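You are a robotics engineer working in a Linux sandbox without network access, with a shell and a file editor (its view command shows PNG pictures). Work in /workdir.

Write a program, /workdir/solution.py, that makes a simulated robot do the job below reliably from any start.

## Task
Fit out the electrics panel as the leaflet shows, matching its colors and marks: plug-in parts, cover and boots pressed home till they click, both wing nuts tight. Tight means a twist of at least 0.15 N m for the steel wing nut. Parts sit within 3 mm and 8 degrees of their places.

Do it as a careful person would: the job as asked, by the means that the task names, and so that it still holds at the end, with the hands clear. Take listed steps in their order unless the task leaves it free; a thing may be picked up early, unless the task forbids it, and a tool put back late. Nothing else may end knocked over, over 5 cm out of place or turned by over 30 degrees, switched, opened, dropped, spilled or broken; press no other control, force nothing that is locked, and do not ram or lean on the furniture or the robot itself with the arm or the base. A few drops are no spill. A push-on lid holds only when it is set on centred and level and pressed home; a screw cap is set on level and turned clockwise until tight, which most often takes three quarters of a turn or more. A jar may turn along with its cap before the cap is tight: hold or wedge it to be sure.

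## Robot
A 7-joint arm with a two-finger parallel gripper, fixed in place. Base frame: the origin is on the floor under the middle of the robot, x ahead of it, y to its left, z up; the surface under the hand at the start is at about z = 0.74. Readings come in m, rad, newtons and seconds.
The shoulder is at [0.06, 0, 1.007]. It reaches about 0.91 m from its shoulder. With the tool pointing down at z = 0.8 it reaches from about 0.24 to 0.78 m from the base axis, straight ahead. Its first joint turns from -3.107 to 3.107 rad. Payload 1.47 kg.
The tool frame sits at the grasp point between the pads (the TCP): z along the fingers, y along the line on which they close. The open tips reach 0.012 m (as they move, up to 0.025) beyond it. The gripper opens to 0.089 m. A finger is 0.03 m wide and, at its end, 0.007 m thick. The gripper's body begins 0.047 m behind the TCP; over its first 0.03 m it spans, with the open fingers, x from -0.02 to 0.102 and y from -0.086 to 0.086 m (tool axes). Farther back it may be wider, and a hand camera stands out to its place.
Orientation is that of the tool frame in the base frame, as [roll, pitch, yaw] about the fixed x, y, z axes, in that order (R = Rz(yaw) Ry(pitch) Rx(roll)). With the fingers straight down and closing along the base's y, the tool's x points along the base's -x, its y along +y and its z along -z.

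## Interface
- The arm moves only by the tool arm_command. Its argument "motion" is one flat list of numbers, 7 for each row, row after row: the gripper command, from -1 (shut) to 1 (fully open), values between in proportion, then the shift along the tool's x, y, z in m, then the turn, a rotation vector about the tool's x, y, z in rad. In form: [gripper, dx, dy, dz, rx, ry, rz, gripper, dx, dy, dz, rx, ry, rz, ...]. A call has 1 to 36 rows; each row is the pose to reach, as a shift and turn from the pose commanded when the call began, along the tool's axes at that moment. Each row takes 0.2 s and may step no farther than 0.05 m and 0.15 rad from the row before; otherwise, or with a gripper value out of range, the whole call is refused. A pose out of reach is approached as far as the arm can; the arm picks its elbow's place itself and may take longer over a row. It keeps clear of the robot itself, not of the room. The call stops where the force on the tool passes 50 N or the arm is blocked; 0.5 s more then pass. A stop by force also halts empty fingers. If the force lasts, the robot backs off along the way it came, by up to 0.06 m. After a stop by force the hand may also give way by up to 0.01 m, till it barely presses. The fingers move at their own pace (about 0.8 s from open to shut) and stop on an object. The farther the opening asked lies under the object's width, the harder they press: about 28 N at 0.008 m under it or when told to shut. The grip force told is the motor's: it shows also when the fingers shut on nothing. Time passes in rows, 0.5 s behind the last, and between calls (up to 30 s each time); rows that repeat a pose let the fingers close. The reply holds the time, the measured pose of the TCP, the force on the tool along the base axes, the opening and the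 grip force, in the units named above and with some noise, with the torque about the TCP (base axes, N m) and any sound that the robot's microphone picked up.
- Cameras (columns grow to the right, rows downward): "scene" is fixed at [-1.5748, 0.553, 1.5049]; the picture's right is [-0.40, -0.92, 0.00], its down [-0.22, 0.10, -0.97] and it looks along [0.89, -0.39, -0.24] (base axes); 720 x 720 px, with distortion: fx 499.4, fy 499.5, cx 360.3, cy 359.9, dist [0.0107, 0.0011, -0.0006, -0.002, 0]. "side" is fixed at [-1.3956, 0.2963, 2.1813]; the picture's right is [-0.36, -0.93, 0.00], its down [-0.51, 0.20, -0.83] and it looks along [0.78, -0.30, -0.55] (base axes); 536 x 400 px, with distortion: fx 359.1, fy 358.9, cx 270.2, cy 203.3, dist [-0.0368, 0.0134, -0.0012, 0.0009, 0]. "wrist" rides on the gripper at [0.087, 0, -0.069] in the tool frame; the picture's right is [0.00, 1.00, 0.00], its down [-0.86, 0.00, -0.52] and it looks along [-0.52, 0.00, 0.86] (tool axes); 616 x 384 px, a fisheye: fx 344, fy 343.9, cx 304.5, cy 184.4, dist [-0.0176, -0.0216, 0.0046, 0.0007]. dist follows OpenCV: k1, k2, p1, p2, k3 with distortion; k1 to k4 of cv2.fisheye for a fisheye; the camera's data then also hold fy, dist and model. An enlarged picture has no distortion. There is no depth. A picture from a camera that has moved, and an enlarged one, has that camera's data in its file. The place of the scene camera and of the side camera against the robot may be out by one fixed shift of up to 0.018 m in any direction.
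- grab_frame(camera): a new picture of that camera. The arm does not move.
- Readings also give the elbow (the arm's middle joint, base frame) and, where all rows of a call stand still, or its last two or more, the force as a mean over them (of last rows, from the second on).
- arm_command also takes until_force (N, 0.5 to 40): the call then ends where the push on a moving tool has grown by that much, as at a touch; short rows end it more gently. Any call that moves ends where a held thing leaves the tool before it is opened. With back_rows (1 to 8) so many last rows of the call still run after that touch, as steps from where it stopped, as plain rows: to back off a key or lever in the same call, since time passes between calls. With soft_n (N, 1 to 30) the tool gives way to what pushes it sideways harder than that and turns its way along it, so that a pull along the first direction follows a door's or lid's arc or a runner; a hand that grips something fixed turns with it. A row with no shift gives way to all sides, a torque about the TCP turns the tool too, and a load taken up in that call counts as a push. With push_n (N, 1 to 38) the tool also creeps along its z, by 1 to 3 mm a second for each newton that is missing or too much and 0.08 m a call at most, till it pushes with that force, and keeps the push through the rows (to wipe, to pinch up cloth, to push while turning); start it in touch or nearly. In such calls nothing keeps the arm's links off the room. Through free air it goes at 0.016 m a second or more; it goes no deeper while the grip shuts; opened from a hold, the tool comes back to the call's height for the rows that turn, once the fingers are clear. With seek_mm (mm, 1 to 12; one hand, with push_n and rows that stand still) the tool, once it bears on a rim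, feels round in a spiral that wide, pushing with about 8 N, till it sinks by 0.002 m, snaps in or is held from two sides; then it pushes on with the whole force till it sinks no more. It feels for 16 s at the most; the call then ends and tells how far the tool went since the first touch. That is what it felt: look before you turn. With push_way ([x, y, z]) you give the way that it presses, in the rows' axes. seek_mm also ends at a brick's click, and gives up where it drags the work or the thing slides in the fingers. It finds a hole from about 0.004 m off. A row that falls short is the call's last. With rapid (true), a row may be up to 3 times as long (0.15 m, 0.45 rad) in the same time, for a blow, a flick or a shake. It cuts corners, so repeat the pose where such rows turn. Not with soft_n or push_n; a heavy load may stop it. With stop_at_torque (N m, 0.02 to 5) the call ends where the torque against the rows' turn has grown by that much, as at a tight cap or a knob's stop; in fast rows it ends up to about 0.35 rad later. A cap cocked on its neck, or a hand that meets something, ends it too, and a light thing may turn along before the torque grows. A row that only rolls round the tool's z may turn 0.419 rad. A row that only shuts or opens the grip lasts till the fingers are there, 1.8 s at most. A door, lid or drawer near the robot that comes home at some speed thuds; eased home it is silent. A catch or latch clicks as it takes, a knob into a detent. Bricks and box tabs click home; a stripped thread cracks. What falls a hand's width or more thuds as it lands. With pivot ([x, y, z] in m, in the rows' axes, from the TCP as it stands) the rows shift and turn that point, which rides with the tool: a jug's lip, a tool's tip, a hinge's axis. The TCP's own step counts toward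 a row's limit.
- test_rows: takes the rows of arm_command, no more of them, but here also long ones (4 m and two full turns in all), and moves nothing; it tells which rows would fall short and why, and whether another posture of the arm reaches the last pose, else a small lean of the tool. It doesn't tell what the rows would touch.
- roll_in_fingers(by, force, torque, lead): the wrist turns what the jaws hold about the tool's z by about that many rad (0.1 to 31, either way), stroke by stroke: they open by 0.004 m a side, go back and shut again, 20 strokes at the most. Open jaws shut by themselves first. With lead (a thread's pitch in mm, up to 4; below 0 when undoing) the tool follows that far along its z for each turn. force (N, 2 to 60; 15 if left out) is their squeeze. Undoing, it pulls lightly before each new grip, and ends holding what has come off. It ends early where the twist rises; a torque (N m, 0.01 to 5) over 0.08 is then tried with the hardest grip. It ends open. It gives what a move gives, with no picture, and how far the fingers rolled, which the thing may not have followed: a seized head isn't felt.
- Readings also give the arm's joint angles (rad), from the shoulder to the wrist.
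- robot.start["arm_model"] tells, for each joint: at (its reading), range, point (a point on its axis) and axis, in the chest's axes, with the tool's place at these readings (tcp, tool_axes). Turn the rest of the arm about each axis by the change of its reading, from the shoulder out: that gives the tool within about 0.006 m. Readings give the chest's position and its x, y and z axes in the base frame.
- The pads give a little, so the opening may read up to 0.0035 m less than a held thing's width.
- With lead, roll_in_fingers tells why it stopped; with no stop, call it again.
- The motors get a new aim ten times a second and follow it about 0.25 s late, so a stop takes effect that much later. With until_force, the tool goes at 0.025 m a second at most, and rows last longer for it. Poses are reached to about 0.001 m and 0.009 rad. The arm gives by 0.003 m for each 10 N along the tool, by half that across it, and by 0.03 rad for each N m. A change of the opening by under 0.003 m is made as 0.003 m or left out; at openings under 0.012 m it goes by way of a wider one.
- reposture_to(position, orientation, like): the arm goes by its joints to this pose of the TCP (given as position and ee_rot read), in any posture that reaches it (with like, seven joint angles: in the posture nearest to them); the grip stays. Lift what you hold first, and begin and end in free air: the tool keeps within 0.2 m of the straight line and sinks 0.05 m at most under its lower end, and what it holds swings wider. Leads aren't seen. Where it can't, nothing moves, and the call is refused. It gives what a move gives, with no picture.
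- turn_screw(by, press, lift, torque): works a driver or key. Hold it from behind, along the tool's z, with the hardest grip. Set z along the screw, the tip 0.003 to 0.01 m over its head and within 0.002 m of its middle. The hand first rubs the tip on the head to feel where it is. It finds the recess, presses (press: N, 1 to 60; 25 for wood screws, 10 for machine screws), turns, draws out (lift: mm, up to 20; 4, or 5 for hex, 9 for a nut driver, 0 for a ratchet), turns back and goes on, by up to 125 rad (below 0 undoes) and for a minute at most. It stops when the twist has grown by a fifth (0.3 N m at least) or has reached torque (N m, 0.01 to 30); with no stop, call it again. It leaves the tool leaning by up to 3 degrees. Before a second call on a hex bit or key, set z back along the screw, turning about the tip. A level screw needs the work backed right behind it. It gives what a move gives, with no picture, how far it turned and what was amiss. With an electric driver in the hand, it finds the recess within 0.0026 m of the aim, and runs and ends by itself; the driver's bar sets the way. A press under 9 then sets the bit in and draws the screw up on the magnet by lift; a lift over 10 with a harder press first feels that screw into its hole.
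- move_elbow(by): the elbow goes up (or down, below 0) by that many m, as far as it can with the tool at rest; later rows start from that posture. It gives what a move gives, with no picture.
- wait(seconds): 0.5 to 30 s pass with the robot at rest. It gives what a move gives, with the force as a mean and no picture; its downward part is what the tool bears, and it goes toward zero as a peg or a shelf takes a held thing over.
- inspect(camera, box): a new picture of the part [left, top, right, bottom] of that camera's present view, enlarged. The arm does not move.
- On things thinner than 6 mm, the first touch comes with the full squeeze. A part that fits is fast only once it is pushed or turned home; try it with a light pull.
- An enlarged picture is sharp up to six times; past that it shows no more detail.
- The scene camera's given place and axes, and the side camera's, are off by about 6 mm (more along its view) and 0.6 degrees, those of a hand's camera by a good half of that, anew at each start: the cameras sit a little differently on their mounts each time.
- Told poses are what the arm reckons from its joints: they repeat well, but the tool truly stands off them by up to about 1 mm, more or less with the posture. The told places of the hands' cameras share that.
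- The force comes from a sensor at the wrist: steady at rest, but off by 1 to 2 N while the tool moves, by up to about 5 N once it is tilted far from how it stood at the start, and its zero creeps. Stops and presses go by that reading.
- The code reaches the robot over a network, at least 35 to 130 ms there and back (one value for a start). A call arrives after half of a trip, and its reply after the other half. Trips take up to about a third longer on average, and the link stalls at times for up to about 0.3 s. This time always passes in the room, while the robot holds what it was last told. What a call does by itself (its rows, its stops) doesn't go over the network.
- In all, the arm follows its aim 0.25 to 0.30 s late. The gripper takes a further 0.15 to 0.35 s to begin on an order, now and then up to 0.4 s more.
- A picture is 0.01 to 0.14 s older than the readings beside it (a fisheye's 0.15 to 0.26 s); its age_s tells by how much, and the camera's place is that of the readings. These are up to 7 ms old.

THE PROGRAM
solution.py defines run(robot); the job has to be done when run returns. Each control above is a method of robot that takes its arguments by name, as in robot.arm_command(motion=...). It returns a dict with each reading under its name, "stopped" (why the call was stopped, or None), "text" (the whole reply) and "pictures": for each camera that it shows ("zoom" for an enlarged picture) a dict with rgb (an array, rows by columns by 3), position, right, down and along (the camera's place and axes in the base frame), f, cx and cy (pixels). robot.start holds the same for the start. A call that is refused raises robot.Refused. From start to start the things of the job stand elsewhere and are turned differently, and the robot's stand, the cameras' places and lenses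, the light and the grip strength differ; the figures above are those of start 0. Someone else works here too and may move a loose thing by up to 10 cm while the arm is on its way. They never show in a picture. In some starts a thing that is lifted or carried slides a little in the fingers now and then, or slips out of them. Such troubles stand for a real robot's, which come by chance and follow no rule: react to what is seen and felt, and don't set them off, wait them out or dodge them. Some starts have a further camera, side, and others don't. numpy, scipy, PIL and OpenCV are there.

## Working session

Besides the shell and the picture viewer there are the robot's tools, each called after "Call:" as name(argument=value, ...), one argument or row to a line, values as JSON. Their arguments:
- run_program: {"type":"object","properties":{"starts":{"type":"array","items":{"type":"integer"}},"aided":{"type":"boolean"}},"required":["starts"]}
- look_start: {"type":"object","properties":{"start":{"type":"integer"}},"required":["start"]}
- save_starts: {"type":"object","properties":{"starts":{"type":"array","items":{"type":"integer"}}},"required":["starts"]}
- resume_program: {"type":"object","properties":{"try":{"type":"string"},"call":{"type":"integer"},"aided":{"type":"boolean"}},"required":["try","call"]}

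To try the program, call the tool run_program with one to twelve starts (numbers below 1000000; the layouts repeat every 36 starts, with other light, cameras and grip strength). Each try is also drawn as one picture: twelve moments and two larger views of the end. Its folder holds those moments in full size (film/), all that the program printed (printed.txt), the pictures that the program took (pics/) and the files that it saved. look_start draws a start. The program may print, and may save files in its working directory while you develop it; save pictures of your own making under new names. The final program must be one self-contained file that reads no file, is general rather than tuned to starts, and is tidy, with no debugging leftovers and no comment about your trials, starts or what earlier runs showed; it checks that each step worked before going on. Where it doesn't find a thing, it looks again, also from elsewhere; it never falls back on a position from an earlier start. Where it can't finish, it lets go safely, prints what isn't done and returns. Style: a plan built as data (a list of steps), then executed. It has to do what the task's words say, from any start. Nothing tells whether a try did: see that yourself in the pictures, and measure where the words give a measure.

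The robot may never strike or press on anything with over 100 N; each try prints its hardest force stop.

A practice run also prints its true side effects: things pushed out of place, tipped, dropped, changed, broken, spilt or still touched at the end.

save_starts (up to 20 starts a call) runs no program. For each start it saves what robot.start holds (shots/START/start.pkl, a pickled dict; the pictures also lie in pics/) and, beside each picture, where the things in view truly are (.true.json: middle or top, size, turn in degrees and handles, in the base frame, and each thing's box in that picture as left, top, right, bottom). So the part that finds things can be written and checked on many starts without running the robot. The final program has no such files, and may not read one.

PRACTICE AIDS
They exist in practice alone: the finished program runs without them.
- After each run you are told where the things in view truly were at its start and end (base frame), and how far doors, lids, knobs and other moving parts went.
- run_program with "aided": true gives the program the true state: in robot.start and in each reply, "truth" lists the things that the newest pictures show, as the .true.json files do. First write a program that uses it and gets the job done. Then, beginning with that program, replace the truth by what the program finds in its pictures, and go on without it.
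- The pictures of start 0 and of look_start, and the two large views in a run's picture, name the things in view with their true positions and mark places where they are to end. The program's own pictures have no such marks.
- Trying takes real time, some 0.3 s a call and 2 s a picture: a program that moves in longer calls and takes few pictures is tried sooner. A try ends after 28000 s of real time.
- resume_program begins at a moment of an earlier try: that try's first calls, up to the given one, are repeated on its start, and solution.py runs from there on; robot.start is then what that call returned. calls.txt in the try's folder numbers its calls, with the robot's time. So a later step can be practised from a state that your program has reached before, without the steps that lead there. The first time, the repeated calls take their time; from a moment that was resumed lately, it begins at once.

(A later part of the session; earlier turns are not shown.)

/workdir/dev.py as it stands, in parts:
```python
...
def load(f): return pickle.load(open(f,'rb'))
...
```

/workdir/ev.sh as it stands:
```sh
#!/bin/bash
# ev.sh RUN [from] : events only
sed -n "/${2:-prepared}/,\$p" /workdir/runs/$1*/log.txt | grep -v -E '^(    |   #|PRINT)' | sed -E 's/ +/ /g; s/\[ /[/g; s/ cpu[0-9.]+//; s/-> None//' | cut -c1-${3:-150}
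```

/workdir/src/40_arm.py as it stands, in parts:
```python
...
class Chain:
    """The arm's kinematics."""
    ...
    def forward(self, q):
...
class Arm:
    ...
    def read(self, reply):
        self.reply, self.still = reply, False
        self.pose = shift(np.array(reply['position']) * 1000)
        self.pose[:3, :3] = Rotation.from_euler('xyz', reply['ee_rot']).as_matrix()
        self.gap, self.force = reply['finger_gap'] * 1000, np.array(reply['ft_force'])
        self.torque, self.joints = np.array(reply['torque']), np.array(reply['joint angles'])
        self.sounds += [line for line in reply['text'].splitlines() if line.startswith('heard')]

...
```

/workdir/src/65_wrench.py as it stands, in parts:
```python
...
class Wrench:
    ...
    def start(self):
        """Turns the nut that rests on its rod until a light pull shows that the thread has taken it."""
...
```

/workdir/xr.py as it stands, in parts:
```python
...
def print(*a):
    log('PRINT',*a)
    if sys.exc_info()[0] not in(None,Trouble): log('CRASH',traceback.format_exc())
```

```bash
cd /workdir; ./ev.sh 049_start102 'after step 5' 190 | head -60; echo; ./ev.sh 049_start101 'after step 5' 190 | head -36
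```

```text
=== snapshot 398 after step 5 flasher t 604 real 748 cpu 123 MB 362
examine(rack) -> 0.71 p[-151.5 -285.8 -0.8] r[0.1 -0.1 0. ]
examine(green fuse) -> 0.57 p[-115.8 -109.1 2.5] r[74.4 -7.6 42.6] TRUE[0.1 0. -0.4] tilt73
next_move(green fuse) -> move 2.2 w19 -> L10d p[-67.2 -109.3 28.5] r[90. 0. -45.]
take(green fuse)  pick L9u R-7
bring() -> p[-67.7 -110.2 28.5] r[90. -0. -45.] in-hand change p[0. -0. 0.] r[0. -0. -0.] TRUE[-0. -0. 0.1] tilt87
lower() -> -0.13
examine(green fuse) -> 0.66 p[-67. -110.6 28.6] r[90.1 -0. -44.5] TRUE[-0.5 -0. -0.5] tilt90
next_move(green fuse) -> move 3.0 w19 -> L60u p[-151.5 -360.9 14.1] r[0.1 -0.1 0. ]
take(green fuse)  pick L30d
bring() -> p[-151.6 -360.5 14.1] r[0.1 -0.1 -0. ] in-hand change p[1.4 0. 2.1] r[0. 12.2 -0. ] TRUE[-1.2 0.7 -2. ] tilt0
lower() -> 6.41
lower() -> 6.11
lower() -> 6.11
lower() -> 6.21
lower() -> 6.11
lower() -> 6.11
lower() -> 5.81
lower() -> 5.91
lower() -> 6.01
recover() 
examine(rack) -> 0.70 p[-150.6 -288.4 -0.8] r[0.1 -0.1 1.1]
examine(green fuse) -> 0.65 p[-21.6 317.3 3. ] r[89.9 0.1 166. ] TRUE[-0.6 0.6 -0.2] tilt90
next_move(green fuse) -> move 1.2 w19 -> L0 p[-67.2 -109.3 28.5] r[90. 0. -45.]
take(green fuse)  pick L0
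bring() -> p[-67.8 -108.6 28.6] r[90. -0. -45.] in-hand change p[-0.1 -0. -0. ] r[0. -0. -0.] TRUE[0.1 -0.5 -0.7] tilt90
lower() -> -0.52
examine(green fuse) -> 0.54 p[-66. -109.8 28.6] r[90.1 -0. -44.3] TRUE[-1.8 -0.3 -0.5] tilt90
next_move(green fuse) -> move 3.1 w19 -> L60u p[-152.1 -213.4 14.4] r[-0.1 0.1 -178.9]
take(green fuse)  pick L30d
 REFUSED reposture_to it found no way there; nothing moved [0.09 0.17 -0.02 2.32 0.78 0.79 1.03] [-0.29 0.89 0.06 1.31 0.43 1.88 -2.68]
bring() -> p[-151.9 -214. 14.4] r[-0.1 0.1 -178.9] in-hand change p[1. 0. 1.6] r[0. 13. -0.] TRUE[0.9 -0.7 -2.1] tilt0
lower() -> 6.26
lower() -> 6.36
lower() -> 6.16
lower() -> 6.26
lower() -> 6.16
lower() -> 6.16
lower() -> 6.06
lower() -> 6.16
lower() -> 5.96
recover() 
examine(rack) -> 0.74 p[-150.7 -288.6 -0.8] r[0.1 -0.1 0.9]
examine(green fuse) -> 0.65 p[-19. 323.3 3. ] r[89.9 0.1 161.3] TRUE[-0.4 -0.5 -0.2] tilt90
next_move(green fuse) -> move 1.2 w19 -> L0 p[-67.2 -109.3 28.5] r[90. 0. -45.]
take(green fuse)  pick L0
bring() -> p[-67.7 -108.4 28.6] r[90. -0. -45.] in-hand change p[-0. -0.2 -0. ] r[0. -0. -0.] TRUE[-0.5 0.2 -0.8] tilt90
lower() -> -0.34
examine(green fuse) -> 0.51 p[-66.7 -109.1 28.1] r[79.5 0.1 -44.8] TRUE[-0.7 -0.4 -0.6] tilt90
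next_move(green fuse) -> move 2.4 w19 -> L60u p[-151. -273.6 14.3] r[-0.1 0.1 -179.1]
take(green fuse)  pick L20d
 REFUSED reposture_to it found no way there; nothing moved [0.22 0.14 -0.05 2.33 0.56 0.7 1.29] [-0.33 1.16 0.06 0.83 0.43 2.1 -2.62]
bring() -> p[-150.8 -274. 14.3] r[-0.1 0.1 -179.1] in-hand change p[3.3 0. 3.5] r[0. 13.3 -0. ] TRUE[2.5 -2.4 -0.6] tilt11
lower() -> 3.74
lower() -> 3.64
lower() -> 4.04
lower() -> 3.74
lower() -> 3.64
lower() -> 3.64
lower() -> 3.64

=== snapshot 455 after step 5 flasher t 649 real 740 cpu 85 MB 326
examine(rack) -> 0.71 p[-149.3 -287.6 0.3] r[-0. 0. 0.]
examine(green fuse) -> 0.69 p[-73.4 -382.9 2.8] r[90. -0. -53.8] TRUE[0.4 -0.8 0.1] tilt90
next_move(green fuse) -> move 1.2 w19 -> L0 p[-67.2 -9.7 28.5] r[90. -0. -135.]
take(green fuse)  pick L0
bring() -> p[-67.5 -10.4 28.6] r[90. 0. -135.] in-hand change p[-0.6 -0.1 -0.5] r[0. 0. -0.] TRUE[-0.4 0.4 -1.3] tilt90
lower() -> 0.27
examine(green fuse) -> 0.58 p[-66.8 -9.2 28.2] r[79.9 -0.7 -135.4] TRUE[-0.3 -1.2 -0. ] tilt90
next_move(green fuse) -> move 2.3 w19 -> L60u p[-149.4 -212.6 15.2] r[0. -0. -180.]
take(green fuse)  pick L20d
bring() -> p[-149. -213.1 15.2] r[0. -0. -180.] in-hand change p[3.6 -0. 3.9] r[-0. 12.8 0. ] TRUE[0.2 -4.6 -0.6] tilt10
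lower() -> 3.82
lower() -> 3.72
lower() -> 3.72
lower() -> 4.02
lower() -> 3.82
lower() -> 3.92
lower() -> 3.72
lower() -> 3.82
lower() -> 3.92
recover() 
examine(rack) -> 0.71 p[-149.6 -287.6 0.3] r[-0. 0. 0.]
examine(green fuse) -> 0.72 p[-35.6 -379.8 2.8] r[90. -0. -137.6] TRUE[-0.9 -0.7 0.1] tilt90
next_move(green fuse) -> move 1.2 w19 -> L0 p[-67.2 -9.7 28.5] r[90. -0. -135.]
take(green fuse)  pick L0
bring() -> p[-67.6 -10.7 28.6] r[90. 0. -135.] in-hand change p[0.2 0.3 0.2] r[0. 0. 0.] TRUE[-0. -0.4 -0.2] tilt90
lower() -> -0.34
examine(green fuse) -> 0.58 p[-66.5 -9.4 28.5] r[90. -0. -135.] TRUE[-0.6 -1. 0.1] tilt90
next_move(green fuse) -> move 3.0 w19 -> L70u p[-149.6 -362.6 15.3] r[0. -0. -180.]
take(green fuse)  pick L20d
bring() -> p[-148.7 -363.1 15.3] r[0. -0. 180.] in-hand change p[0.2 0. 0.3] r[-0. 0. 0.] TRUE[-0.4 -0.3 -1.2] tilt0
lower() -> -0.14
examine(green fuse) -> 0.58 p[-149.6 -364.7 15.3] r[0.1 -0. 179.3] TRUE[-0.7 1.1 -1.2] tilt0
next_move(green fuse) -> move 0.5 w5 -> L0 p[-62. -12. 26.] r[0. 0. 0.]
take(green fuse)  pick L0
bring() -> p[-62.3 -13.2 26. ] r[-0. 0. 0.] in-hand change p[0. 0. 0.] r[0. 0. 0.] TRUE[-0.6 -0.1 -1.1] tilt0
```

```bash
cd /workdir; f(){ grep -n -B$3 -A1 "$2" runs/049_start$1/log.txt | sed -E 's/ +/ /g; s/\[ /[/g' | cut -c1-190 | head -${4:-16}; }; echo 77; f 77 'take TROUBLE the white fuse is not in' 11 26; echo 84; f 84 'take TROUBLE the yellow' 11; echo 93; f 93 'take TROUBLE the white' 11; echo 97;  f 97 'take TROUBLE the red' 11
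```

```text
77
765-examine(rack) -> 0.68 p[-149.9 -283.4 0.2] r[0. 0.1 -0.1] cpu0.3
766- #891 t1180 rep p[44.1 356. 135.9] F[0.4 -0.6 0.2] M[0.1 0.08 -0.02] g28.1 
767- #894 t1184 rep p[52.7 338.2 135.9] F[0.8 -0.8 0.7] M[0.12 0.09 -0.04] g28.1 
768-examine(white fuse) -> 0.51 p[41.3 340.6 2.6] r[79.4 -3.2 164.9] TRUE[-0.2 -1. -0.1] tilt90 cpu0.7
769-next_move(white fuse) -> move 1.2 w19 -> L10u p[-67.2 -109.3 28.5] r[90. 0. -45.] cpu1.0
770- #897 t1188 arm2 p[52.6 338.4 136.1] F[0.7 -0.8 0.7] M[0.13 0.1 -0.04] g28.1 
771- #898 t1190 rep p[46.6 348.3 62.6] F[0.5 -0.6 0.7] M[0.1 0.06 -0.01] g28.1 
772- #901 t1192 arm1 p[45.9 349.9 54.3] F[0.6 -0.7 0.6] M[0.13 0.07 -0.01] g28.1 
773- #902 t1194 arm6 {'until_force': 6} p[43.4 348.8 27.8] F[0.4 -0.6 0.8] M[0.1 0.06 -0.01] g28.1 
774- #903 t1196 arm2 p[44.5 348.4 29.8] F[0.6 -1.3 4.5] M[0.04 0.11 -0.01] g8.1 
775- #904 t1197 arm3 p[46. 348.4 62.5] F[0.5 -0.7 0.7] M[0.11 0.07 -0.01] g8.1 
776:take TROUBLE the white fuse is not in the fingers
777-PRINT trying again: the white fuse is not in the fingers
--
802- #935 t1239 arm2 p[-150.1 -210.5 45. ] F[1.1 -0.5 -0.1] M[0.06 0.04 -0.07] g27.6 
803- #936 t1241 arm3 p[-150.8 -209.5 79.4] F[1.1 -0.4 -0.2] M[0.04 0.03 -0.1 ] g27.6 
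804- #937 t1244 rep p[-140.5 -247.3 147.5] F[0.7 -0.8 0.6] M[0.12 0.08 -0.03] g27.6 
805- #940 t1248 rep p[-143.5 -228.5 147.1] F[0.9 -0.8 0.3] M[0.15 0.14 -0.03] g27.6 
806-examine(white fuse) -> 0.51 p[-144.5 -243. 17.7] r[90.1 0.1 15.9] TRUE[0.2 -3.3 -0.7] tilt90 cpu0.7
807-next_move(white fuse) -> move 1.5 w19 -> L0 p[-67.2 -109.3 28.5] r[90. 0. -45.] cpu0.8
808- #943 t1254 rep p[-141.5 -252.4 77.6] F[0.6 -0.6 0.6] M[0.1 0.1 0. ] g27.6 
809- #946 t1256 arm1 p[-143.6 -254.7 69.7] F[0.9 -0.7 0.6] M[0.1 0.14 0. ] g27.6 
810- #947 t1258 arm6 {'until_force': 6} p[-143. -254.1 42.3] F[0.6 -0.6 0.5] M[0.1 0.1 0. ] g27.6 
811- #948 t1259 arm2 p[-142.7 -254.6 44. ] F[0.4 -0.9 4.1] M[0.12 0.08 0. ] g9.1 
812- #949 t1260 arm3 p[-143.3 -254.3 77.1] F[0.7 -0.8 0.7] M[0.12 0.11 -0.01] g9.6 
813:take TROUBLE the white fuse is not in the fingers
84
610- #715 t984 rep p[-139. -212.9 145.2] F[-0.6 -0.9 -0.2] M[0.13 -0.07 0.01] g28.0 
611-examine(yellow fuse) -> 0.29 p[-149. -220.6 16.8] r[90.2 -0. 12.6] TRUE[-6.7 5. -14.6] tilt90 cpu0.7
612- #718 t988 rep p[33. -276.4 142.2] F[-0.5 -0.1 -0.3] M[0.03 -0.05 -0.02] g28.0 
613- #721 t992 rep p[44.8 -262.5 141.9] F[-0.3 -0.4 0. ] M[0.06 -0.02 0. ] g28.0 
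614-examine(yellow fuse) -> 0.28 p[34.1 -270.2 5. ] r[0.2 0. -0.3] TRUE[-168.4 -91.8 -5.9] tilt90 cpu1.0
615-next_move(yellow fuse) -> move 1.5 w19 -> L0 p[-67.2 -109.3 28.5] r[90. 0. -45.] cpu0.6
616- #724 t997 rep p[-147.8 -228.4 75.7] F[-0.4 -0.3 -0.3] M[0.06 -0.05 0. ] g28.0 
617- #727 t999 arm1 p[-147.8 -231.4 68. ] F[-0.4 -0.6 -0.2] M[0.11 -0.05 0. ] g28.0 
618- #728 t1001 arm6 {'until_force': 6} p[-147.5 -230.4 40.7] F[-0.5 -0.4 -0.1] M[0.08 -0.05 -0.01] g28.0 
619- #729 t1002 arm2 p[-147.6 -230.3 40.8] F[-0.5 -0.4 -0.1] M[0.08 -0.06 -0.01] g8.0 
620- #730 t1003 arm3 p[-147.5 -230.5 75.6] F[-0.1 -0.5 -0.2] M[0.08 0. -0.01] g8.0 
621:take TROUBLE the yellow fuse is not in the fingers
622-PRINT trying again: the yellow fuse is not in the fingers
93
156- #218 t353 rep p[-134.9 -69.3 130.9] F[0. 0.4 0.2] M[-0.04 -0.02 0. ] g27.6 
157-examine(beige fuse) -> 0.65 p[-136.9 -80.8 2.4] r[89.9 0.2 -104.9] TRUE[-0.4 0.9 0.1] tilt90 cpu0.4
158- #221 t355 rep p[-90.8 -106.3 138.3] F[0.1 0.6 0.3] M[-0.07 -0.02 -0.01] g27.6 
159- #224 t358 rep p[-90.7 -124.5 137.9] F[0.1 0.4 -0.1] M[-0.06 0.02 0.01] g27.6 
160-examine(white fuse) -> 0.36 p[-100.5 -117.2 8.8] r[89.9 -0.1 141.4] TRUE[0.1 0.4 -0.4] tilt90 cpu1.5
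161-aside(white fuse) -> move 6.3 w19 -> L0 p[-142. -18. 2.6] r[90.1 -0.1 44.8] cpu5.5
162- #227 t371 rep p[-108.2 -107.9 66.5] F[0.2 0. 0. ] M[0. 0.02 0.01] g27.6 
163- #230 t373 arm1 p[-109.8 -106.9 58.6] F[0.3 0. 0.3] M[0. 0.04 0. ] g27.6 
164- #231 t374 arm6 {'until_force': 6} p[-108.9 -107.4 31.8] F[0.2 0.2 0.1] M[-0.04 0.03 0.01] g27.6 
165- #232 t376 arm2 p[-108.3 -107.9 32.3] F[-0.8 -0.6 3.4] M[-0.03 -0.01 -0.02] g13.3 
166- #233 t377 arm3 p[-108.8 -107.7 66.2] F[0.4 -0.1 0.1] M[0.01 0.04 -0.01] g13.3 
167:take TROUBLE the white fuse is not in the fingers
168-PRINT trying again: the white fuse is not in the fingers
97
64- #78 t147 rep p[38.8 3. 137.3] F[0.3 0.2 0.3] M[-0.05 0.01 0.03] g42.5 
65- #81 t150 rep p[37.5 21.9 136.4] F[0.1 0.2 -0.2] M[-0.05 -0.01 -0.01] g42.5 
66-examine(red fuse) -> 0.61 p[27.9 15.4 8.8] r[90.1 -0. 41.7] TRUE[1.1 -1.5 -0.5] tilt90 cpu0.4
67-aside(red fuse) -> move 6.3 w19 -> L0 p[-137.5 -138.6 2.4] r[90. 0.1 -60.3] cpu5.3
68- #84 t159 arm2 p[37.6 21.6 136.5] F[0.1 0.2 -0.3] M[-0.04 0. -0.01] g27.1 
69- #85 t163 rep p[39.1 21.1 89.5] F[0. 0.1 -0.3] M[-0.01 0. 0. ] g27.1 
70- #86 t164 arm1 p[39.1 20.5 67.4] F[-0.2 0.2 0.2] M[-0.02 -0.04 0.01] g27.1 
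71- #89 t166 arm1 p[38.7 20.5 58.2] F[-0.4 -0.2 -0.4] M[0.02 -0.06 0. ] g27.1 
72- #90 t168 arm6 {'until_force': 6} p[38.8 20.4 31.8] F[0. 0.2 -0.2] M[-0.04 0. 0. ] g27.1 
73- #91 t169 arm2 p[40.1 20.2 34.6] F[0.5 -0.4 4. ] M[-0.01 0.03 0.02] g8.9 
74- #92 t171 arm3 p[38.5 20.2 66.9] F[0.1 0. -0.3] M[-0.01 0. 0. ] g8.9 
75:take TROUBLE the red fuse is not in the fingers
76-PRINT trying again: the red fuse is not in the fingers
```

```bash
cd /workdir; for s in 97 83 101; do echo "## $s"; sed -n '/after step 11/,/after step 12/p' runs/049_start$s/log.txt | sed -E 's/ +/ /g; s/\[ /[/g; s/ cpu[0-9.]+//' | cut -c1-175 | head -48; done
```

```text
## 97
=== snapshot 1033 after step 11 white fuse t 1401 real 1411 cpu 113 MB 325
 #1034 t1403 rep p[14.4 -415.6 212.4] F[-1.1 0.1 -0.8] M[-0.02 -0.16 0.01] g12.0 
 #1037 t1406 rep p[33.3 -365.2 204.6] F[-0.4 0. -0.1] M[-0.02 -0.09 0.01] g12.0 
examine(cover) -> 0.54 p[14.4 -413.9 -0.6] r[-0.1 -0.1 160.2]
next_move(cover) -> move 0.3 w34 -> L0 p[-62. -59.5 18. ] r[0. 0. 0.]
 #1040 t1410 arm2 p[33.4 -365.3 204.7] F[-0.4 -0.2 0. ] M[0. -0.08 0.01] g42.7 
 #1041 t1414 rep p[14.9 -413.1 63.5] F[-0.4 -0.1 -0.3] M[0. -0.08 0.02] g42.7 
 #1044 t1416 arm1 p[15.5 -413.2 55.8] F[-0.5 -0.2 -0.1] M[0. -0.09 0.01] g42.7 
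 #1045 t1418 arm6 {'until_force': 6} p[14.6 -413.7 28.5] F[-0.3 -0.2 -0.1] M[0.01 -0.08 0.01] g42.7 
 #1046 t1419 arm2 p[14.6 -413.6 28.6] F[-0.5 -0.1 0.2] M[0. -0.08 0. ] g34.1 
 #1047 t1420 arm3 p[14.6 -413.2 63.4] F[-0.5 0. -0.9] M[-0.03 -0.09 0.02] g34.1 
take(cover) -> None pick L0
 #1048 t1422 arm3 p[14.5 -413.5 128.8] F[-0.2 -0.1 -0.5] M[0. -0.05 0. ] g34.1 
 #1049 t1426 rep p[-61.9 -60.3 129.6] F[-0.2 -0.1 -0.3] M[-0.01 -0.04 0.02] g34.1 
 #1050 t1427 arm2 p[-62. -61. 76.7] F[-0.3 0. -0.4] M[-0.03 -0.07 0.02] g34.1 
bring() -> p[-62.4 -59.6 17. ] r[0. 0. 0.1] in-hand change p[-0.2 -0.5 -0.2] r[-0.1 0. -0.1]
 #1054 t1430 arm1 p[-61.6 -60.9 69.7] F[-0.3 0.1 -0.3] M[-0.05 -0.06 0.01] g34.1 
 #1055 t1433 arm10 {'until_force': 8} p[-62.1 -60.1 48.3] F[-0.8 0. 2.5] M[0.03 0. 0.02] g34.1 
lower() -> 2.28
 #1056 t1434 arm2 p[-62.1 -60.1 47.3] F[-0.5 0. -0.1] M[-0.02 -0.08 0.01] g41.3 
 #1057 t1435 arm3 p[-62.2 -60.2 82.3] F[-0.3 -0.1 -0.3] M[0. -0.08 0.01] g41.3 
press TROUBLE there is no way to press the cover
PRINT trying again: there is no way to press the cover
 #1058 t1436 arm3 p[-62.3 -60. 117.3] F[-0.4 0. -0.4] M[-0.02 -0.09 0.01] g41.3 
recover() -> None
 #1059 t1439 rep p[-9.1 -59.2 222.7] F[-0.1 -0.1 -0.2] M[-0.03 -0.06 0. ] g41.3 
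 #1062 t1443 rep p[-71.9 -7.8 223. ] F[-0.6 0. 0. ] M[-0.02 -0.12 0.01] g41.3 
examine(cover) -> 0.23 p[-62.3 -60.1 16.2] r[0.1 0. 0.1]
 #1065 t1449 rep p[-51.7 -88.1 384.7] F[-0.6 0.1 -0.4] M[-0.05 -0.11 0.02] g41.3 
 #1068 t1454 rep p[-52.4 -31.9 385. ] F[-0.3 0.1 -0.3] M[-0.03 -0.07 0.02] g41.3 
search(cover) -> [9]
 #1071 t1459 rep p[-97.7 -273.3 205.7] F[-0.2 0.1 -0.3] M[-0.04 -0.07 0.02] g41.3 
 #1074 t1463 rep p[-133.4 -200.2 206.1] F[-0.2 0. -0.2] M[-0.03 -0.06 0. ] g41.3 
examine(cover) -> 0.16 p[-140.1 -265.6 14.7] r[0.1 0. 7.1]
 #1077 t1467 rep p[78.8 -413.4 425.1] F[-0.6 0.1 -0.5] M[-0.03 -0.1 0.01] g41.3 
 #1080 t1470 rep p[-164.6 -403.2 425.9] F[-0.7 0.4 -0.1] M[-0.06 -0.1 -0.01] g41.3 
 #1083 t1474 rep p[-174.4 -202.5 425.5] F[-0.8 0.1 -0.4] M[-0.03 -0.11 0. ] g41.3 
 #1086 t1478 rep p[73.1 -207.9 425.5] F[-0.8 0.4 -0.3] M[-0.05 -0.13 0. ] g41.3 
 #1089 t1480 rep p[71.2 -5.3 425.7] F[-0.5 0.3 -0.5] M[-0.03 -0.1 0. ] g41.3 
 #1092 t1484 rep p[-177.3 -8.8 425.8] F[-0.5 0.6 -0.4] M[-0.08 -0.07 -0.02] g41.3 
 #1095 t1487 rep p[-168.8 188.7 425.5] F[-0.6 0.1 -0.6] M[-0.02 -0.1 0.01] g41.3 
 #1098 t1490 rep p[76.3 198.4 425.1] F[-0.7 0.4 -0.4] M[-0.05 -0.11 -0.01] g41.3 
 #1101 t1494 rep p[-4.5 342.1 395.4] F[-0.9 0.3 -0.5] M[-0.01 -0.11 -0.02] g41.3 
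 #1104 t1496 rep p[-159.1 396.4 426.3] F[-1. 0.4 -0.5] M[-0.04 -0.15 -0.01] g41.3 
overlook() -> [10]
 #1107 t1502 rep p[10.3 54.3 315.8] F[-0.8 0.3 -0.5] M[-0.07 -0.15 0.02] g41.3 
 #1108 t1505 rep p[-100.2 -273. 205.3] F[-0.5 0.2 -0.3] M[-0.06 -0.11 0.02] g41.3 
 #1111 t1509 rep p[-136.7 -201.6 205.7] F[-0.5 0.3 -0.1] M[-0.07 -0.1 0.01] g41.3 
## 83
=== snapshot 1279 after step 11 white fuse t 1882 real 1871 cpu 188 MB 330
 #1280 t1884 rep p[123.5 -113.6 206.3] F[0.2 0.8 0.5] M[-0.15 0.04 -0.01] g12.1 
 #1283 t1889 rep p[137.4 -90.5 206.4] F[0.1 0.7 0.7] M[-0.12 0.04 -0.01] g12.1 
examine(cover) -> 0.80 p[172. -129.4 -0.4] r[0. 0.1 -1.1]
aside(cover) -> drag L35u p[189. -181.9 25.6] r[-180. -34.9 -30. ] g62 way [-46. 26. 0.]
next_move(cover) -> drag L35u p[189. -181.9 25.6] r[-180. -34.9 -30. ] g62 way [-46. 26. 0.]
 #1286 t1904 arm2 p[137.3 -90.5 206.3] F[0.1 0.6 0.6] M[-0.12 0.04 -0.01] g61.9 
 #1287 t1908 rep p[189.5 -182.3 61.2] F[-0.3 0.8 0.9] M[-0.18 0.01 -0.03] g61.9 
 #1288 t1909 arm1 p[188.6 -181.9 42.9] F[-0.3 0.4 0.2] M[-0.12 -0.02 -0.01] g61.9 
 #1289 t1912 arm8 {'until_force': 3} p[189.6 -181.8 26. ] F[-0.7 0.4 1.7] M[-0.14 0.01 -0.02] g61.9 
 #1290 t1914 arm11 {'until_force': 15} p[143.8 -155.3 26.1] F[1.1 0.9 2.7] M[-0.08 0.1 -0.04] g61.9 
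 #1291 t1915 arm1 p[144.8 -155.5 24.9] F[-0.1 1. 1.4] M[-0.1 0.01 -0.03] g61.9 
 #1292 t1917 arm3 p[145.3 -156.4 59.9] F[0.1 0.8 0.7] M[-0.17 0.05 -0.03] g61.9 
drag(cover) -> None
 #1293 t1918 rep p[77.8 -87.2 206.9] F[0.2 1. 0.8] M[-0.2 0.07 0. ] g61.9 
 #1296 t1923 rep p[111.2 -52.8 205.9] F[-0.2 0.5 0.4] M[-0.1 -0.03 0.01] g61.9 
examine(cover) -> 0.76 p[130.3 -110.8 -0.3] r[0. 0.1 -5.5]
next_move(cover) -> move 1.2 w34 -> L20u p[-62. -59.5 18. ] r[0. 0. 180.]
 #1299 t1926 arm2 p[111.3 -52.8 205.9] F[0. 0.7 0.2] M[-0.12 -0.01 0. ] g42.8 
 #1300 t1931 rep p[128.2 -105.1 89.3] F[-0.1 0.4 0.5] M[-0.08 0. 0. ] g42.8 
 #1301 t1932 arm1 p[129.6 -104.8 68.5] F[-0.2 0.7 1.2] M[-0.1 -0.01 -0.01] g42.8 
 #1304 t1935 arm1 p[130.1 -106.6 58.9] F[-0.1 0.5 0.5] M[-0.09 -0.01 0. ] g42.8 
 #1305 t1937 arm6 {'until_force': 6} p[130.4 -106.1 31.6] F[-0.2 0.7 0.8] M[-0.1 -0.01 0. ] g42.8 
 #1306 t1939 arm2 p[130.3 -106. 31.4] F[-0.2 0.6 0.5] M[-0.09 -0.04 0.01] g34.0 
 #1307 t1940 arm3 p[130. -105.7 54.6] F[-0.1 0.7 0.2] M[-0.11 -0.01 -0.01] g34.0 
take(cover) -> None pick L20u
 #1308 t1942 arm3 p[112.2 -100.2 116.8] F[0. 0.6 0.2] M[-0.09 0. -0.01] g34.0 
bring TROUBLE the arm fell short (None)
PRINT trying again: the arm fell short (None)
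 #1309 t1944 arm3 p[111.6 -99.8 151.2] F[-0.1 0.6 0.4] M[-0.08 -0.01 0. ] g34.0 
 #1310 t1945 arm1 p[111.5 -99.8 178.3] F[0. 1. 0.8] M[-0.14 -0.01 -0.01] g34.0 
 #1311 t1948 rep p[-41.9 264.2 179.7] F[-0.2 0.9 0.3] M[-0.16 0. -0.02] g34.0 
 #1312 t1950 arm5 p[-41.8 265. 57.8] F[-0.3 0.5 0.1] M[-0.11 -0.03 0.01] g34.0 
 #1313 t1953 arm19 {'until_force': 4} p[-42.6 264.8 32. ] F[-0.1 0.7 0.6] M[-0.11 -0.01 0.01] g34.0 stopped in row 10: FORCE 
 #1314 t1955 arm2 p[-42.6 264.8 32. ] F[-0.2 0.9 0.4] M[-0.16 -0.02 -0.02] g43.2 
 #1315 t1956 arm3 p[-43. 263.9 66.9] F[0. 0.8 0.6] M[-0.16 0.03 -0.03] g43.2 
recover() -> None
 #1316 t1959 rep p[12. 271.2 206.7] F[-0.2 0.6 0.8] M[-0.09 -0.03 0.03] g43.2 
 #1319 t1963 rep p[-59.6 309.2 207.2] F[0.1 0.9 0.8] M[-0.15 0.04 -0.01] g43.2 
examine(cover) -> 0.69 p[-39.9 259.9 0.3] r[0.1 0.1 25. ]
next_move(cover) -> move 0.3 w34 -> L0 p[-62. -59.5 18. ] r[0. 0. 0.]
 #1322 t1966 rep p[-39.1 258.5 64. ] F[0.1 0.6 0.6] M[-0.12 0.02 0.02] g43.2 
 #1325 t1968 arm1 p[-39.6 258.4 56.4] F[-0.4 0.8 0.7] M[-0.15 -0.04 0.02] g43.2 
 #1326 t1970 arm6 {'until_force': 6} p[-39.6 258.5 29.6] F[0.2 0.4 0.6] M[-0.08 0.04 0.03] g43.2 
 #1327 t1971 arm2 p[-39.5 258.6 29.6] F[0.3 0.6 1.1] M[-0.11 0.06 0.03] g34.0 
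 #1328 t1972 arm3 p[-40. 258.9 64.4] F[0. 0.8 0.4] M[-0.15 0.01 0.02] g34.0 
take(cover) -> None pick L0
 #1329 t1974 arm4 p[-40.2 258.1 179.3] F[0.1 0.8 0.4] M[-0.15 0.02 0.02] g34.0 
## 101
=== snapshot 1227 after step 11 white fuse t 1666 real 1655 cpu 133 MB 379
 #1228 t1668 rep p[161.8 -278.3 204. ] F[0.3 0.2 -0.2] M[-0.01 0.09 0.05] g11.9 
 #1231 t1672 rep p[118.9 -208.6 204.3] F[0.6 0.2 -0.1] M[0. 0.13 0.02] g11.9 
examine(cover) -> 0.62 p[112.1 -262.3 0.1] r[-0. 0. -0.1]
next_move(cover) -> move 0.3 w34 -> L0 p[-62. -59.5 18. ] r[0. 0. 0.]
 #1234 t1675 arm2 p[119. -208.8 204.1] F[0.6 0.2 -0.1] M[-0.01 0.13 0.01] g42.9 
 #1235 t1676 rep p[112.6 -263.8 63.9] F[0.6 0.1 0.3] M[0.01 0.12 0.04] g42.9 
 #1238 t1678 arm1 p[111.6 -263.6 56.5] F[0.1 0. -0.1] M[0.02 0.06 0.05] g42.9 
 #1239 t1680 arm6 {'until_force': 6} p[110.7 -263.9 29.5] F[0.6 0.1 0. ] M[0. 0.13 0.04] g42.9 
 #1240 t1681 arm2 p[110.7 -263.9 29.6] F[0.7 0.2 0.3] M[0.02 0.14 0.05] g33.9 
 #1241 t1683 arm3 p[110.2 -263. 64.1] F[0.3 0.1 -0.4] M[0.01 0.09 0.04] g33.9 
take(cover) -> None pick L0
 #1242 t1684 arm3 p[110.6 -263.1 129.7] F[0.6 0.1 -0.6] M[0.02 0.12 0.04] g33.9 
 #1243 t1686 rep p[-61.9 -61.2 129.8] F[0.5 -0.2 -0.3] M[0.06 0.11 0.03] g33.9 
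 #1244 t1686 arm2 p[-61.6 -61.3 77. ] F[0.3 0. -0.2] M[0.01 0.08 0.05] g33.9 
bring() -> p[-61.4 -60.2 17. ] r[0. 0. 0.1] in-hand change p[0. 0. 2.9] r[0. -0.1 0.2]
 #1248 t1690 arm1 p[-61.3 -62.1 74.2] F[0.3 0.2 -0.2] M[0. 0.09 0.04] g33.9 
 #1249 t1692 arm10 {'until_force': 8} p[-60.4 -62.7 55.4] F[0.5 0.1 0.1] M[-0.01 0.09 0.05] g33.9 stopped in row 10: FORCE 
lower() -> 5.96
 #1250 t1694 arm2 p[-60.5 -62.7 55.4] F[0.3 0.2 0. ] M[0.01 0.08 0.04] g41.2 
 #1251 t1695 arm3 p[-61.2 -62.6 91.3] F[0.1 0.1 -0.1] M[0.02 0.06 0.04] g41.2 
 #1252 t1697 arm2 p[-61.2 -62.8 90.2] F[0.5 0. -0.1] M[0.02 0.12 0.04] g0.0 
 #1253 t1699 rep p[-61.1 -60.3 87.7] F[0.5 0.1 0. ] M[0.02 0.1 0.04] g0.0 
 #1254 t1700 arm1 p[-61.1 -60.5 80.1] F[0.4 -0.2 0.3] M[0.06 0.1 0.05] g0.0 
 #1255 t1702 arm8 {'until_force': 4} p[-61.1 -60. 70.4] F[0.5 -0.2 1.2] M[0.07 0.12 0.05] g0.0 stopped in row 6: FORCE 
 #1257 t1704 arm2 p[-60.7 -60.1 70.1] F[-0.6 -0.4 4.2] M[0.07 0.13 0.06] g0.0 
 #1258 t1705 arm2 p[-60.7 -60. 69.6] F[-2.3 0.5 9.1] M[0.1 0.15 0.05] g0.0 
 #1259 t1706 arm2 p[-60.6 -59.9 69.5] F[-4.6 -1.6 16.2] M[0.05 0.26 0.07] g0.0 
 #1260 t1707 arm2 p[-60.7 -59.9 69.4] F[-5.3 -1. 20.2] M[0.09 0.27 0.05] g0.0 
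 #1261 t1708 arm2 p[-60.7 -59.9 69.3] F[-7.2 -0.9 25.1] M[0.07 0.37 0.05] g0.0 
 #1262 t1709 arm2 p[-60.7 -60. 69.3] F[-6.8 0.8 30.7] M[0.09 0.45 0.02] g0.0 
 #1263 t1710 arm2 p[-60.7 -59.9 69.3] F[-8.2 -1.4 35.2] M[0.07 0.49 0.04] g0.0 
 #1264 t1711 arm2 p[-60.7 -59.9 69.2] F[-8.4 -0.7 38.9] M[0.09 0.55 0.03] g0.0 
 #1265 t1712 arm2 p[-60.8 -60. 69.2] F[-8.6 0.1 42.6] M[0.1 0.61 0.02] g0.0 
 #1266 t1713 arm2 p[-60.8 -60. 69.2] F[-7.7 0.6 44.1] M[0.16 0.63 0. ] g0.0 
 #1268 t1715 arm2 p[-60.8 -60.1 70. ] F[0.7 0.3 2.6] M[0.05 0.08 0.03] g0.0 
 #1269 t1716 arm2 p[-61.4 -59.9 98.6] F[0.3 0. -0.2] M[0.03 0.08 0.04] g0.0 
press(cover) -> False
PRINT trying again: the cover is not home
 #1270 t1717 arm3 p[-61.3 -60.1 133.6] F[0.6 0. -0.2] M[0.03 0.13 0.05] g0.0 
recover() -> None
 #1271 t1719 rep p[-8.4 -58.9 222.8] F[0.6 0. 0. ] M[0.03 0.11 0.04] g0.0 
 #1274 t1722 rep p[-71.4 -7.6 223.4] F[0.6 -0.1 0.1] M[0.06 0.12 0.02] g0.0 
examine(cover) -> 0.32 p[-62.5 -62.7 21.8] r[-0. 0. 0.]
 #1277 t1728 rep p[-50.8 -87.3 385.1] F[0.2 0.1 -0.2] M[0.01 0.06 0.04] g0.0 
 #1280 t1733 rep p[-51. -32.3 385.1] F[0.4 -0.3 -0.2] M[0.07 0.09 0.06] g0.0 
search(cover) -> [11]
 #1283 t1739 rep p[-100.7 -272.5 204.9] F[0.5 0.1 0.2] M[0.01 0.1 0.06] g0.0 
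```

```bash
cd /workdir; for n in 1306 1307 1308 1309 1310; do grep -A14 "^# $n " runs/049_start83/text.txt | grep -v -E 'chest|^$' | awk 'NR>1 && /^# /{exit} {print}' | grep -E '^#|position|joint|short|elbow' | cut -c1-200; done; echo; sed -n '/after step 0/,$p' runs/049_start95/log.txt | sed -E 's/ +/ /g; s/\[ /[/g; s/ cpu[0-9.]+//' | cut -c1-215 | head -50; python3 -c "
import pickle;s=pickle.load(open('shots/0/start.pkl','rb'));print(s['arm_model']['range'])"
```

```text
# 1306 t: 1938.9
position: [0.7003, 0.3624, 0.7725]
joint angles: [0.693, 1.414, -0.377, 0.398, 0.028, 1.318, 1.497]
elbow: [0.3009, 0.175, 1.0048]
joints allow a turn about the tool's z of: [0.0, 0.0]
# 1307 t: 1940.2
position: [0.6998, 0.3624, 0.7957]
joint angles: [0.688, 1.395, -0.377, 0.363, 0.026, 1.367, 1.489]
elbow: [0.3019, 0.1742, 1.01]
out of reach, approached as far as the arm can: row 3 (row 3: the arm is stretched; short by 0.012 m and 0.0 rad)
joints allow a turn about the tool's z of: [1.571, -4.538]
# 1308 t: 1941.7
position: [0.6833, 0.3536, 0.8579]
joint angles: [0.777, 1.065, -0.365, 0.815, -0.028, 1.255, 1.477]
elbow: [0.273, 0.183, 1.1061]
joints allow a turn about the tool's z of: [1.745, -4.712]
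# 1309 t: 1943.8
position: [0.6825, 0.3534, 0.8923]
joint angles: [0.764, 1.052, -0.365, 0.733, -0.028, 1.344, 1.459]
elbow: [0.274, 0.18, 1.1093]
joints allow a turn about the tool's z of: [1.745, -4.712]
# 1310 t: 1944.8
position: [0.6824, 0.3534, 0.9194]
joint angles: [0.745, 1.07, -0.363, 0.621, -0.026, 1.433, 1.445]
elbow: [0.2791, 0.1771, 1.1049]
joints allow a turn about the tool's z of: [1.745, -4.538]

=== snapshot 153 after step 0 ['red boot', 'black boot', 'green fuse', 'red fuse', 'yellow fuse', 'beige fuse', 'blue fuse', 'white fuse', 'wing nut'] t 262 real 404 cpu 80 MB 361
 #154 t266 rep p[192.5 -215.4 183.2] F[0.7 -0.3 0.1] M[0.03 0.11 0.02] g26.0 
 #157 t270 rep p[217.6 -250.6 184. ] F[0.3 -0.3 -0.1] M[0.04 0.05 0.02] g26.0 
examine(ignition unit) -> 0.80 p[245.8 -206.7 3. ] r[4.4 8.5 137.1]
next_move(ignition unit) -> move 1.0 w50 -> L10d p[58. -59. 29.] r[0. 0. 0.]
 #160 t273 arm2 p[217.6 -250.8 184. ] F[0.3 -0.3 -0.1] M[0.04 0.05 0.02] g59.2 
 #161 t274 arm2 p[201.5 -244.6 237.9] F[0.4 -0.5 -0.3] M[0.08 0.05 0.03] g59.2 
 #162 t279 rep p[236.5 -202.9 239.4] F[0.3 0. -0.1] M[-0.01 0.04 0.01] g59.2 
 #163 t281 arm6 p[236.8 -201.7 65. ] F[0.1 -0.1 -0.1] M[0.01 0.01 0. ] g59.2 
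 #166 t283 arm1 p[239.6 -203.1 57.8] F[0.3 -0.2 0. ] M[0.02 0.04 0.01] g59.2 
 #167 t285 arm6 {'until_force': 6} p[243.1 -205.2 31. ] F[0.5 -0.2 0.2] M[0.03 0.07 0.01] g59.2 
 #168 t286 arm2 p[243.1 -205.2 31.1] F[0.6 -0.2 0.3] M[0.05 0.05 0.02] g51.9 
 #169 t288 arm3 p[239.3 -202.1 65. ] F[-0.1 -0.2 -1.2] M[0.02 -0.02 0.02] g51.9 
take(ignition unit) -> None pick L10d R-8
 #170 t289 arm9 p[219.1 -197. 183.5] F[0.5 -0.1 0. ] M[0. 0.07 0. ] g40.0 stopped in row 5: the held thing left the tool 
bring TROUBLE the arm fell short (stopped in row 5: the held thing left the tool; the commanded pose is now the measured one)
PRINT trying again: the arm fell short (stopped in row 5: the held thing left the tool; the commanded pose is now the measured one)
recover() -> None
 #171 t293 rep p[195.9 -216.2 179.2] F[0.4 -0.3 -0.2] M[0.03 0.04 0.03] g40.0 
 REFUSED reposture_to it found no way there; nothing moved [-0.4 0.59 0.08 1.46 0.16 0.84 -0.61] [-0.48 1.17 0.19 0.4 0.14 1.54 -1.47]
 #174 t296 rep p[232.5 -228.3 183.7] F[0.1 -0.6 0.1] M[0.07 0. 0.04] g40.0 
 REFUSED reposture_to it found no way there; nothing moved [-0.46 0.88 0.18 0.92 0.11 1.19 -1.03] [-0.48 1.17 0.19 0.4 0.14 1.54 -1.47]
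 #175 t297 rep p[232. -240.6 182.8] F[0.6 -0.2 0. ] M[0.03 0.09 0.04] g40.0 
 REFUSED reposture_to it found no way there; nothing moved [-0.48 1.03 0.22 0.67 0.09 1.36 -1.24] [-0.48 1.17 0.19 0.4 0.14 1.54 -1.47]
 #176 t303 rep p[206.8 -203. 182.5] F[0.3 0. 0.1] M[0.01 0.05 0. ] g40.0 
examine(ignition unit) -> 0.00 p[248.7 -205.9 4.1] r[3.4 8.9 136.6]
 #179 t307 rep p[185.2 -142.4 355. ] F[0.2 -0.3 0.4] M[0.05 0.02 0. ] g40.0 
 #182 t312 rep p[163.3 -230.6 354.6] F[0.4 -0.3 -0.1] M[0.05 0.04 0.02] g40.0 
search(ignition unit) -> [7]
 #185 t317 rep p[244.1 -209. 164.8] F[0.7 -0.2 0. ] M[0.02 0.08 0.04] g40.0 
 #188 t320 rep p[261.6 -246. 165.2] F[0.5 -0.7 -0.3] M[0.09 0.05 0.08] g40.0 
examine(ignition unit) -> 0.52 p[333.1 -188.3 3.9] r[0.3 -17.2 -143. ]
next_move(ignition unit) -> move 2.3 w78 -> L42u p[-140.9 201.6 8.7] r[-0.2 -18.1 120. ]
 #191 t325 arm2 p[261.6 -245.7 164.8] F[0.5 -0.6 -0.3] M[0.08 0.04 0.07] g87.1 
take TROUBLE there is no free way
PRINT trying again: there is no free way
 #192 t326 arm3 p[261.7 -245.6 199.3] F[0.8 -0.4 -0.6] M[0.06 0.06 0.06] g87.1 
recover() -> None
 #193 t327 rep p[260. -246.3 159.7] F[0.4 -0.5 -0.2] M[0.07 0.02 0.05] g87.1 
examine(ignition unit) -> 0.53 p[332.5 -188.4 4.8] r[-0.1 17.8 37. ]
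next_move(ignition unit) -> move 3.6 w78 -> L60u p[58. -59. 29.] r[0. 0. 0.]
take TROUBLE there is no free way
PRINT trying again: there is no free way
 #197 t331 arm3 p[260.3 -246.4 195.2] F[0.5 -0.6 -0.1] M[0.07 0.05 0.06] g87.1 
recover() -> None
 #198 t333 rep p[242. -209.7 160.7] F[0.6 -0.3 -0.3] M[0.04 0.03 0.04] g87.1 
 #201 t335 rep p[259.1 -247.1 161. ] F[0.5 -0.4 -0.3] M[0.07 0.02 0.05] g87.1 
examine(ignition unit) -> 0.56 p[333. -188.2 3.2] r[0.1 17.2 37.1]
next_move(ignition unit) -> move 3.6 w78 -> L60u p[58. -59. 29.] r[0. 0. 0.]
take TROUBLE there is no free way
[[-3.05433, 3.05433], [-2.02458, 2.05949], [-3.05433, 3.05433], [-0.05236, 3.15905], [-3.05433, 3.05433], [-1.65806, 3.10669], [-3.05433, 3.05433]]
```

```bash
cd /workdir; grep -h REFUSED runs/04[5-9]*/log.txt | grep 'no way' | sed -E 's/.*\] \[//; s/\]//' | awk '{print $4}' | sort -n | uniq -c | head -30 | tr '\n' ';'; echo; grep -h 'joint angles' runs/04[5-9]*/text.txt | awk -F'[][, ]+' '{printf "%.2f\n",$6}' | sort -n | uniq -c | head -24 | tr '\n' ';'; echo; grep -h 'out of reach' runs/04[5-9]*/text.txt | sed -E 's/.*\(row [0-9]+: //; s/;.*//' | sort | uniq -c
cat > /tmp/a.py <<'E'
exec(open('/workdir/dev.py').read())
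c=Chain(load('/workdir/shots/0/start.pkl'))
for j4 in np.arange(-0.05,0.9,0.07):
    T,p,a=c.forward(np.array([0,1.2,0,j4,0,1.4,0.]))
    print(round(j4,2),np.linalg.norm(p[5]-p[1]).round(1),np.linalg.norm(p[4]-p[1]).round(1),end=' | ')
print(c.points)
E
python3 /tmp/a.py
```

```text
      3 0.33;      3 0.34;      1 0.39;      9 0.4;      1 0.77;      1 0.78;      1 0.8;      1 0.81;      1 0.82;      1 0.83;      1 0.87;      2 1.06;      2 1.09;      1 1.11;      1 1.12;      1 1.26;      1 1.3;      2 1.31;      1 1.36;      1 1.42;      1 1.45;      1 1.46;      1 1.47;      1 1.52;      1 1.55;      1 1.58;      2 1.59;      2 1.61;      1 1.7;      1 1.72;
      1 -0.04;      1 0.32;      2 0.33;      2 0.34;      4 0.36;      3 0.37;      4 0.38;      3 0.39;      3 0.40;      5 0.41;      9 0.42;      4 0.43;      4 0.44;      3 0.45;      4 0.46;      3 0.47;      6 0.48;      2 0.49;      4 0.50;      3 0.51;      6 0.52;      6 0.53;      3 0.54;      8 0.55;
     10 the arm is stretched
-0.05 632.6 632.6 | 0.02 637.2 637.2 | 0.09 641.1 641.1 | 0.16 644.2 644.2 | 0.23 646.5 646.5 | 0.3 648.0 648.0 | 0.37 648.7 648.7 | 0.44 648.7 648.7 | 0.51 647.8 647.8 | 0.58 646.2 646.2 | 0.65 643.8 643.8 | 0.72 640.6 640.6 | 0.79 636.6 636.6 | 0.86 631.8 631.8 | [[  60.1    0.1 1006.9]
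 [  60.1    0.1 1006.9]
 [  61.7    9.3 1299.8]
 [  70.7   61.  1298.1]
 [ 130.4  405.9 1325.8]
 [ 130.4  405.9 1325.8]
 [ 143.3  481.  1228.9]]
```

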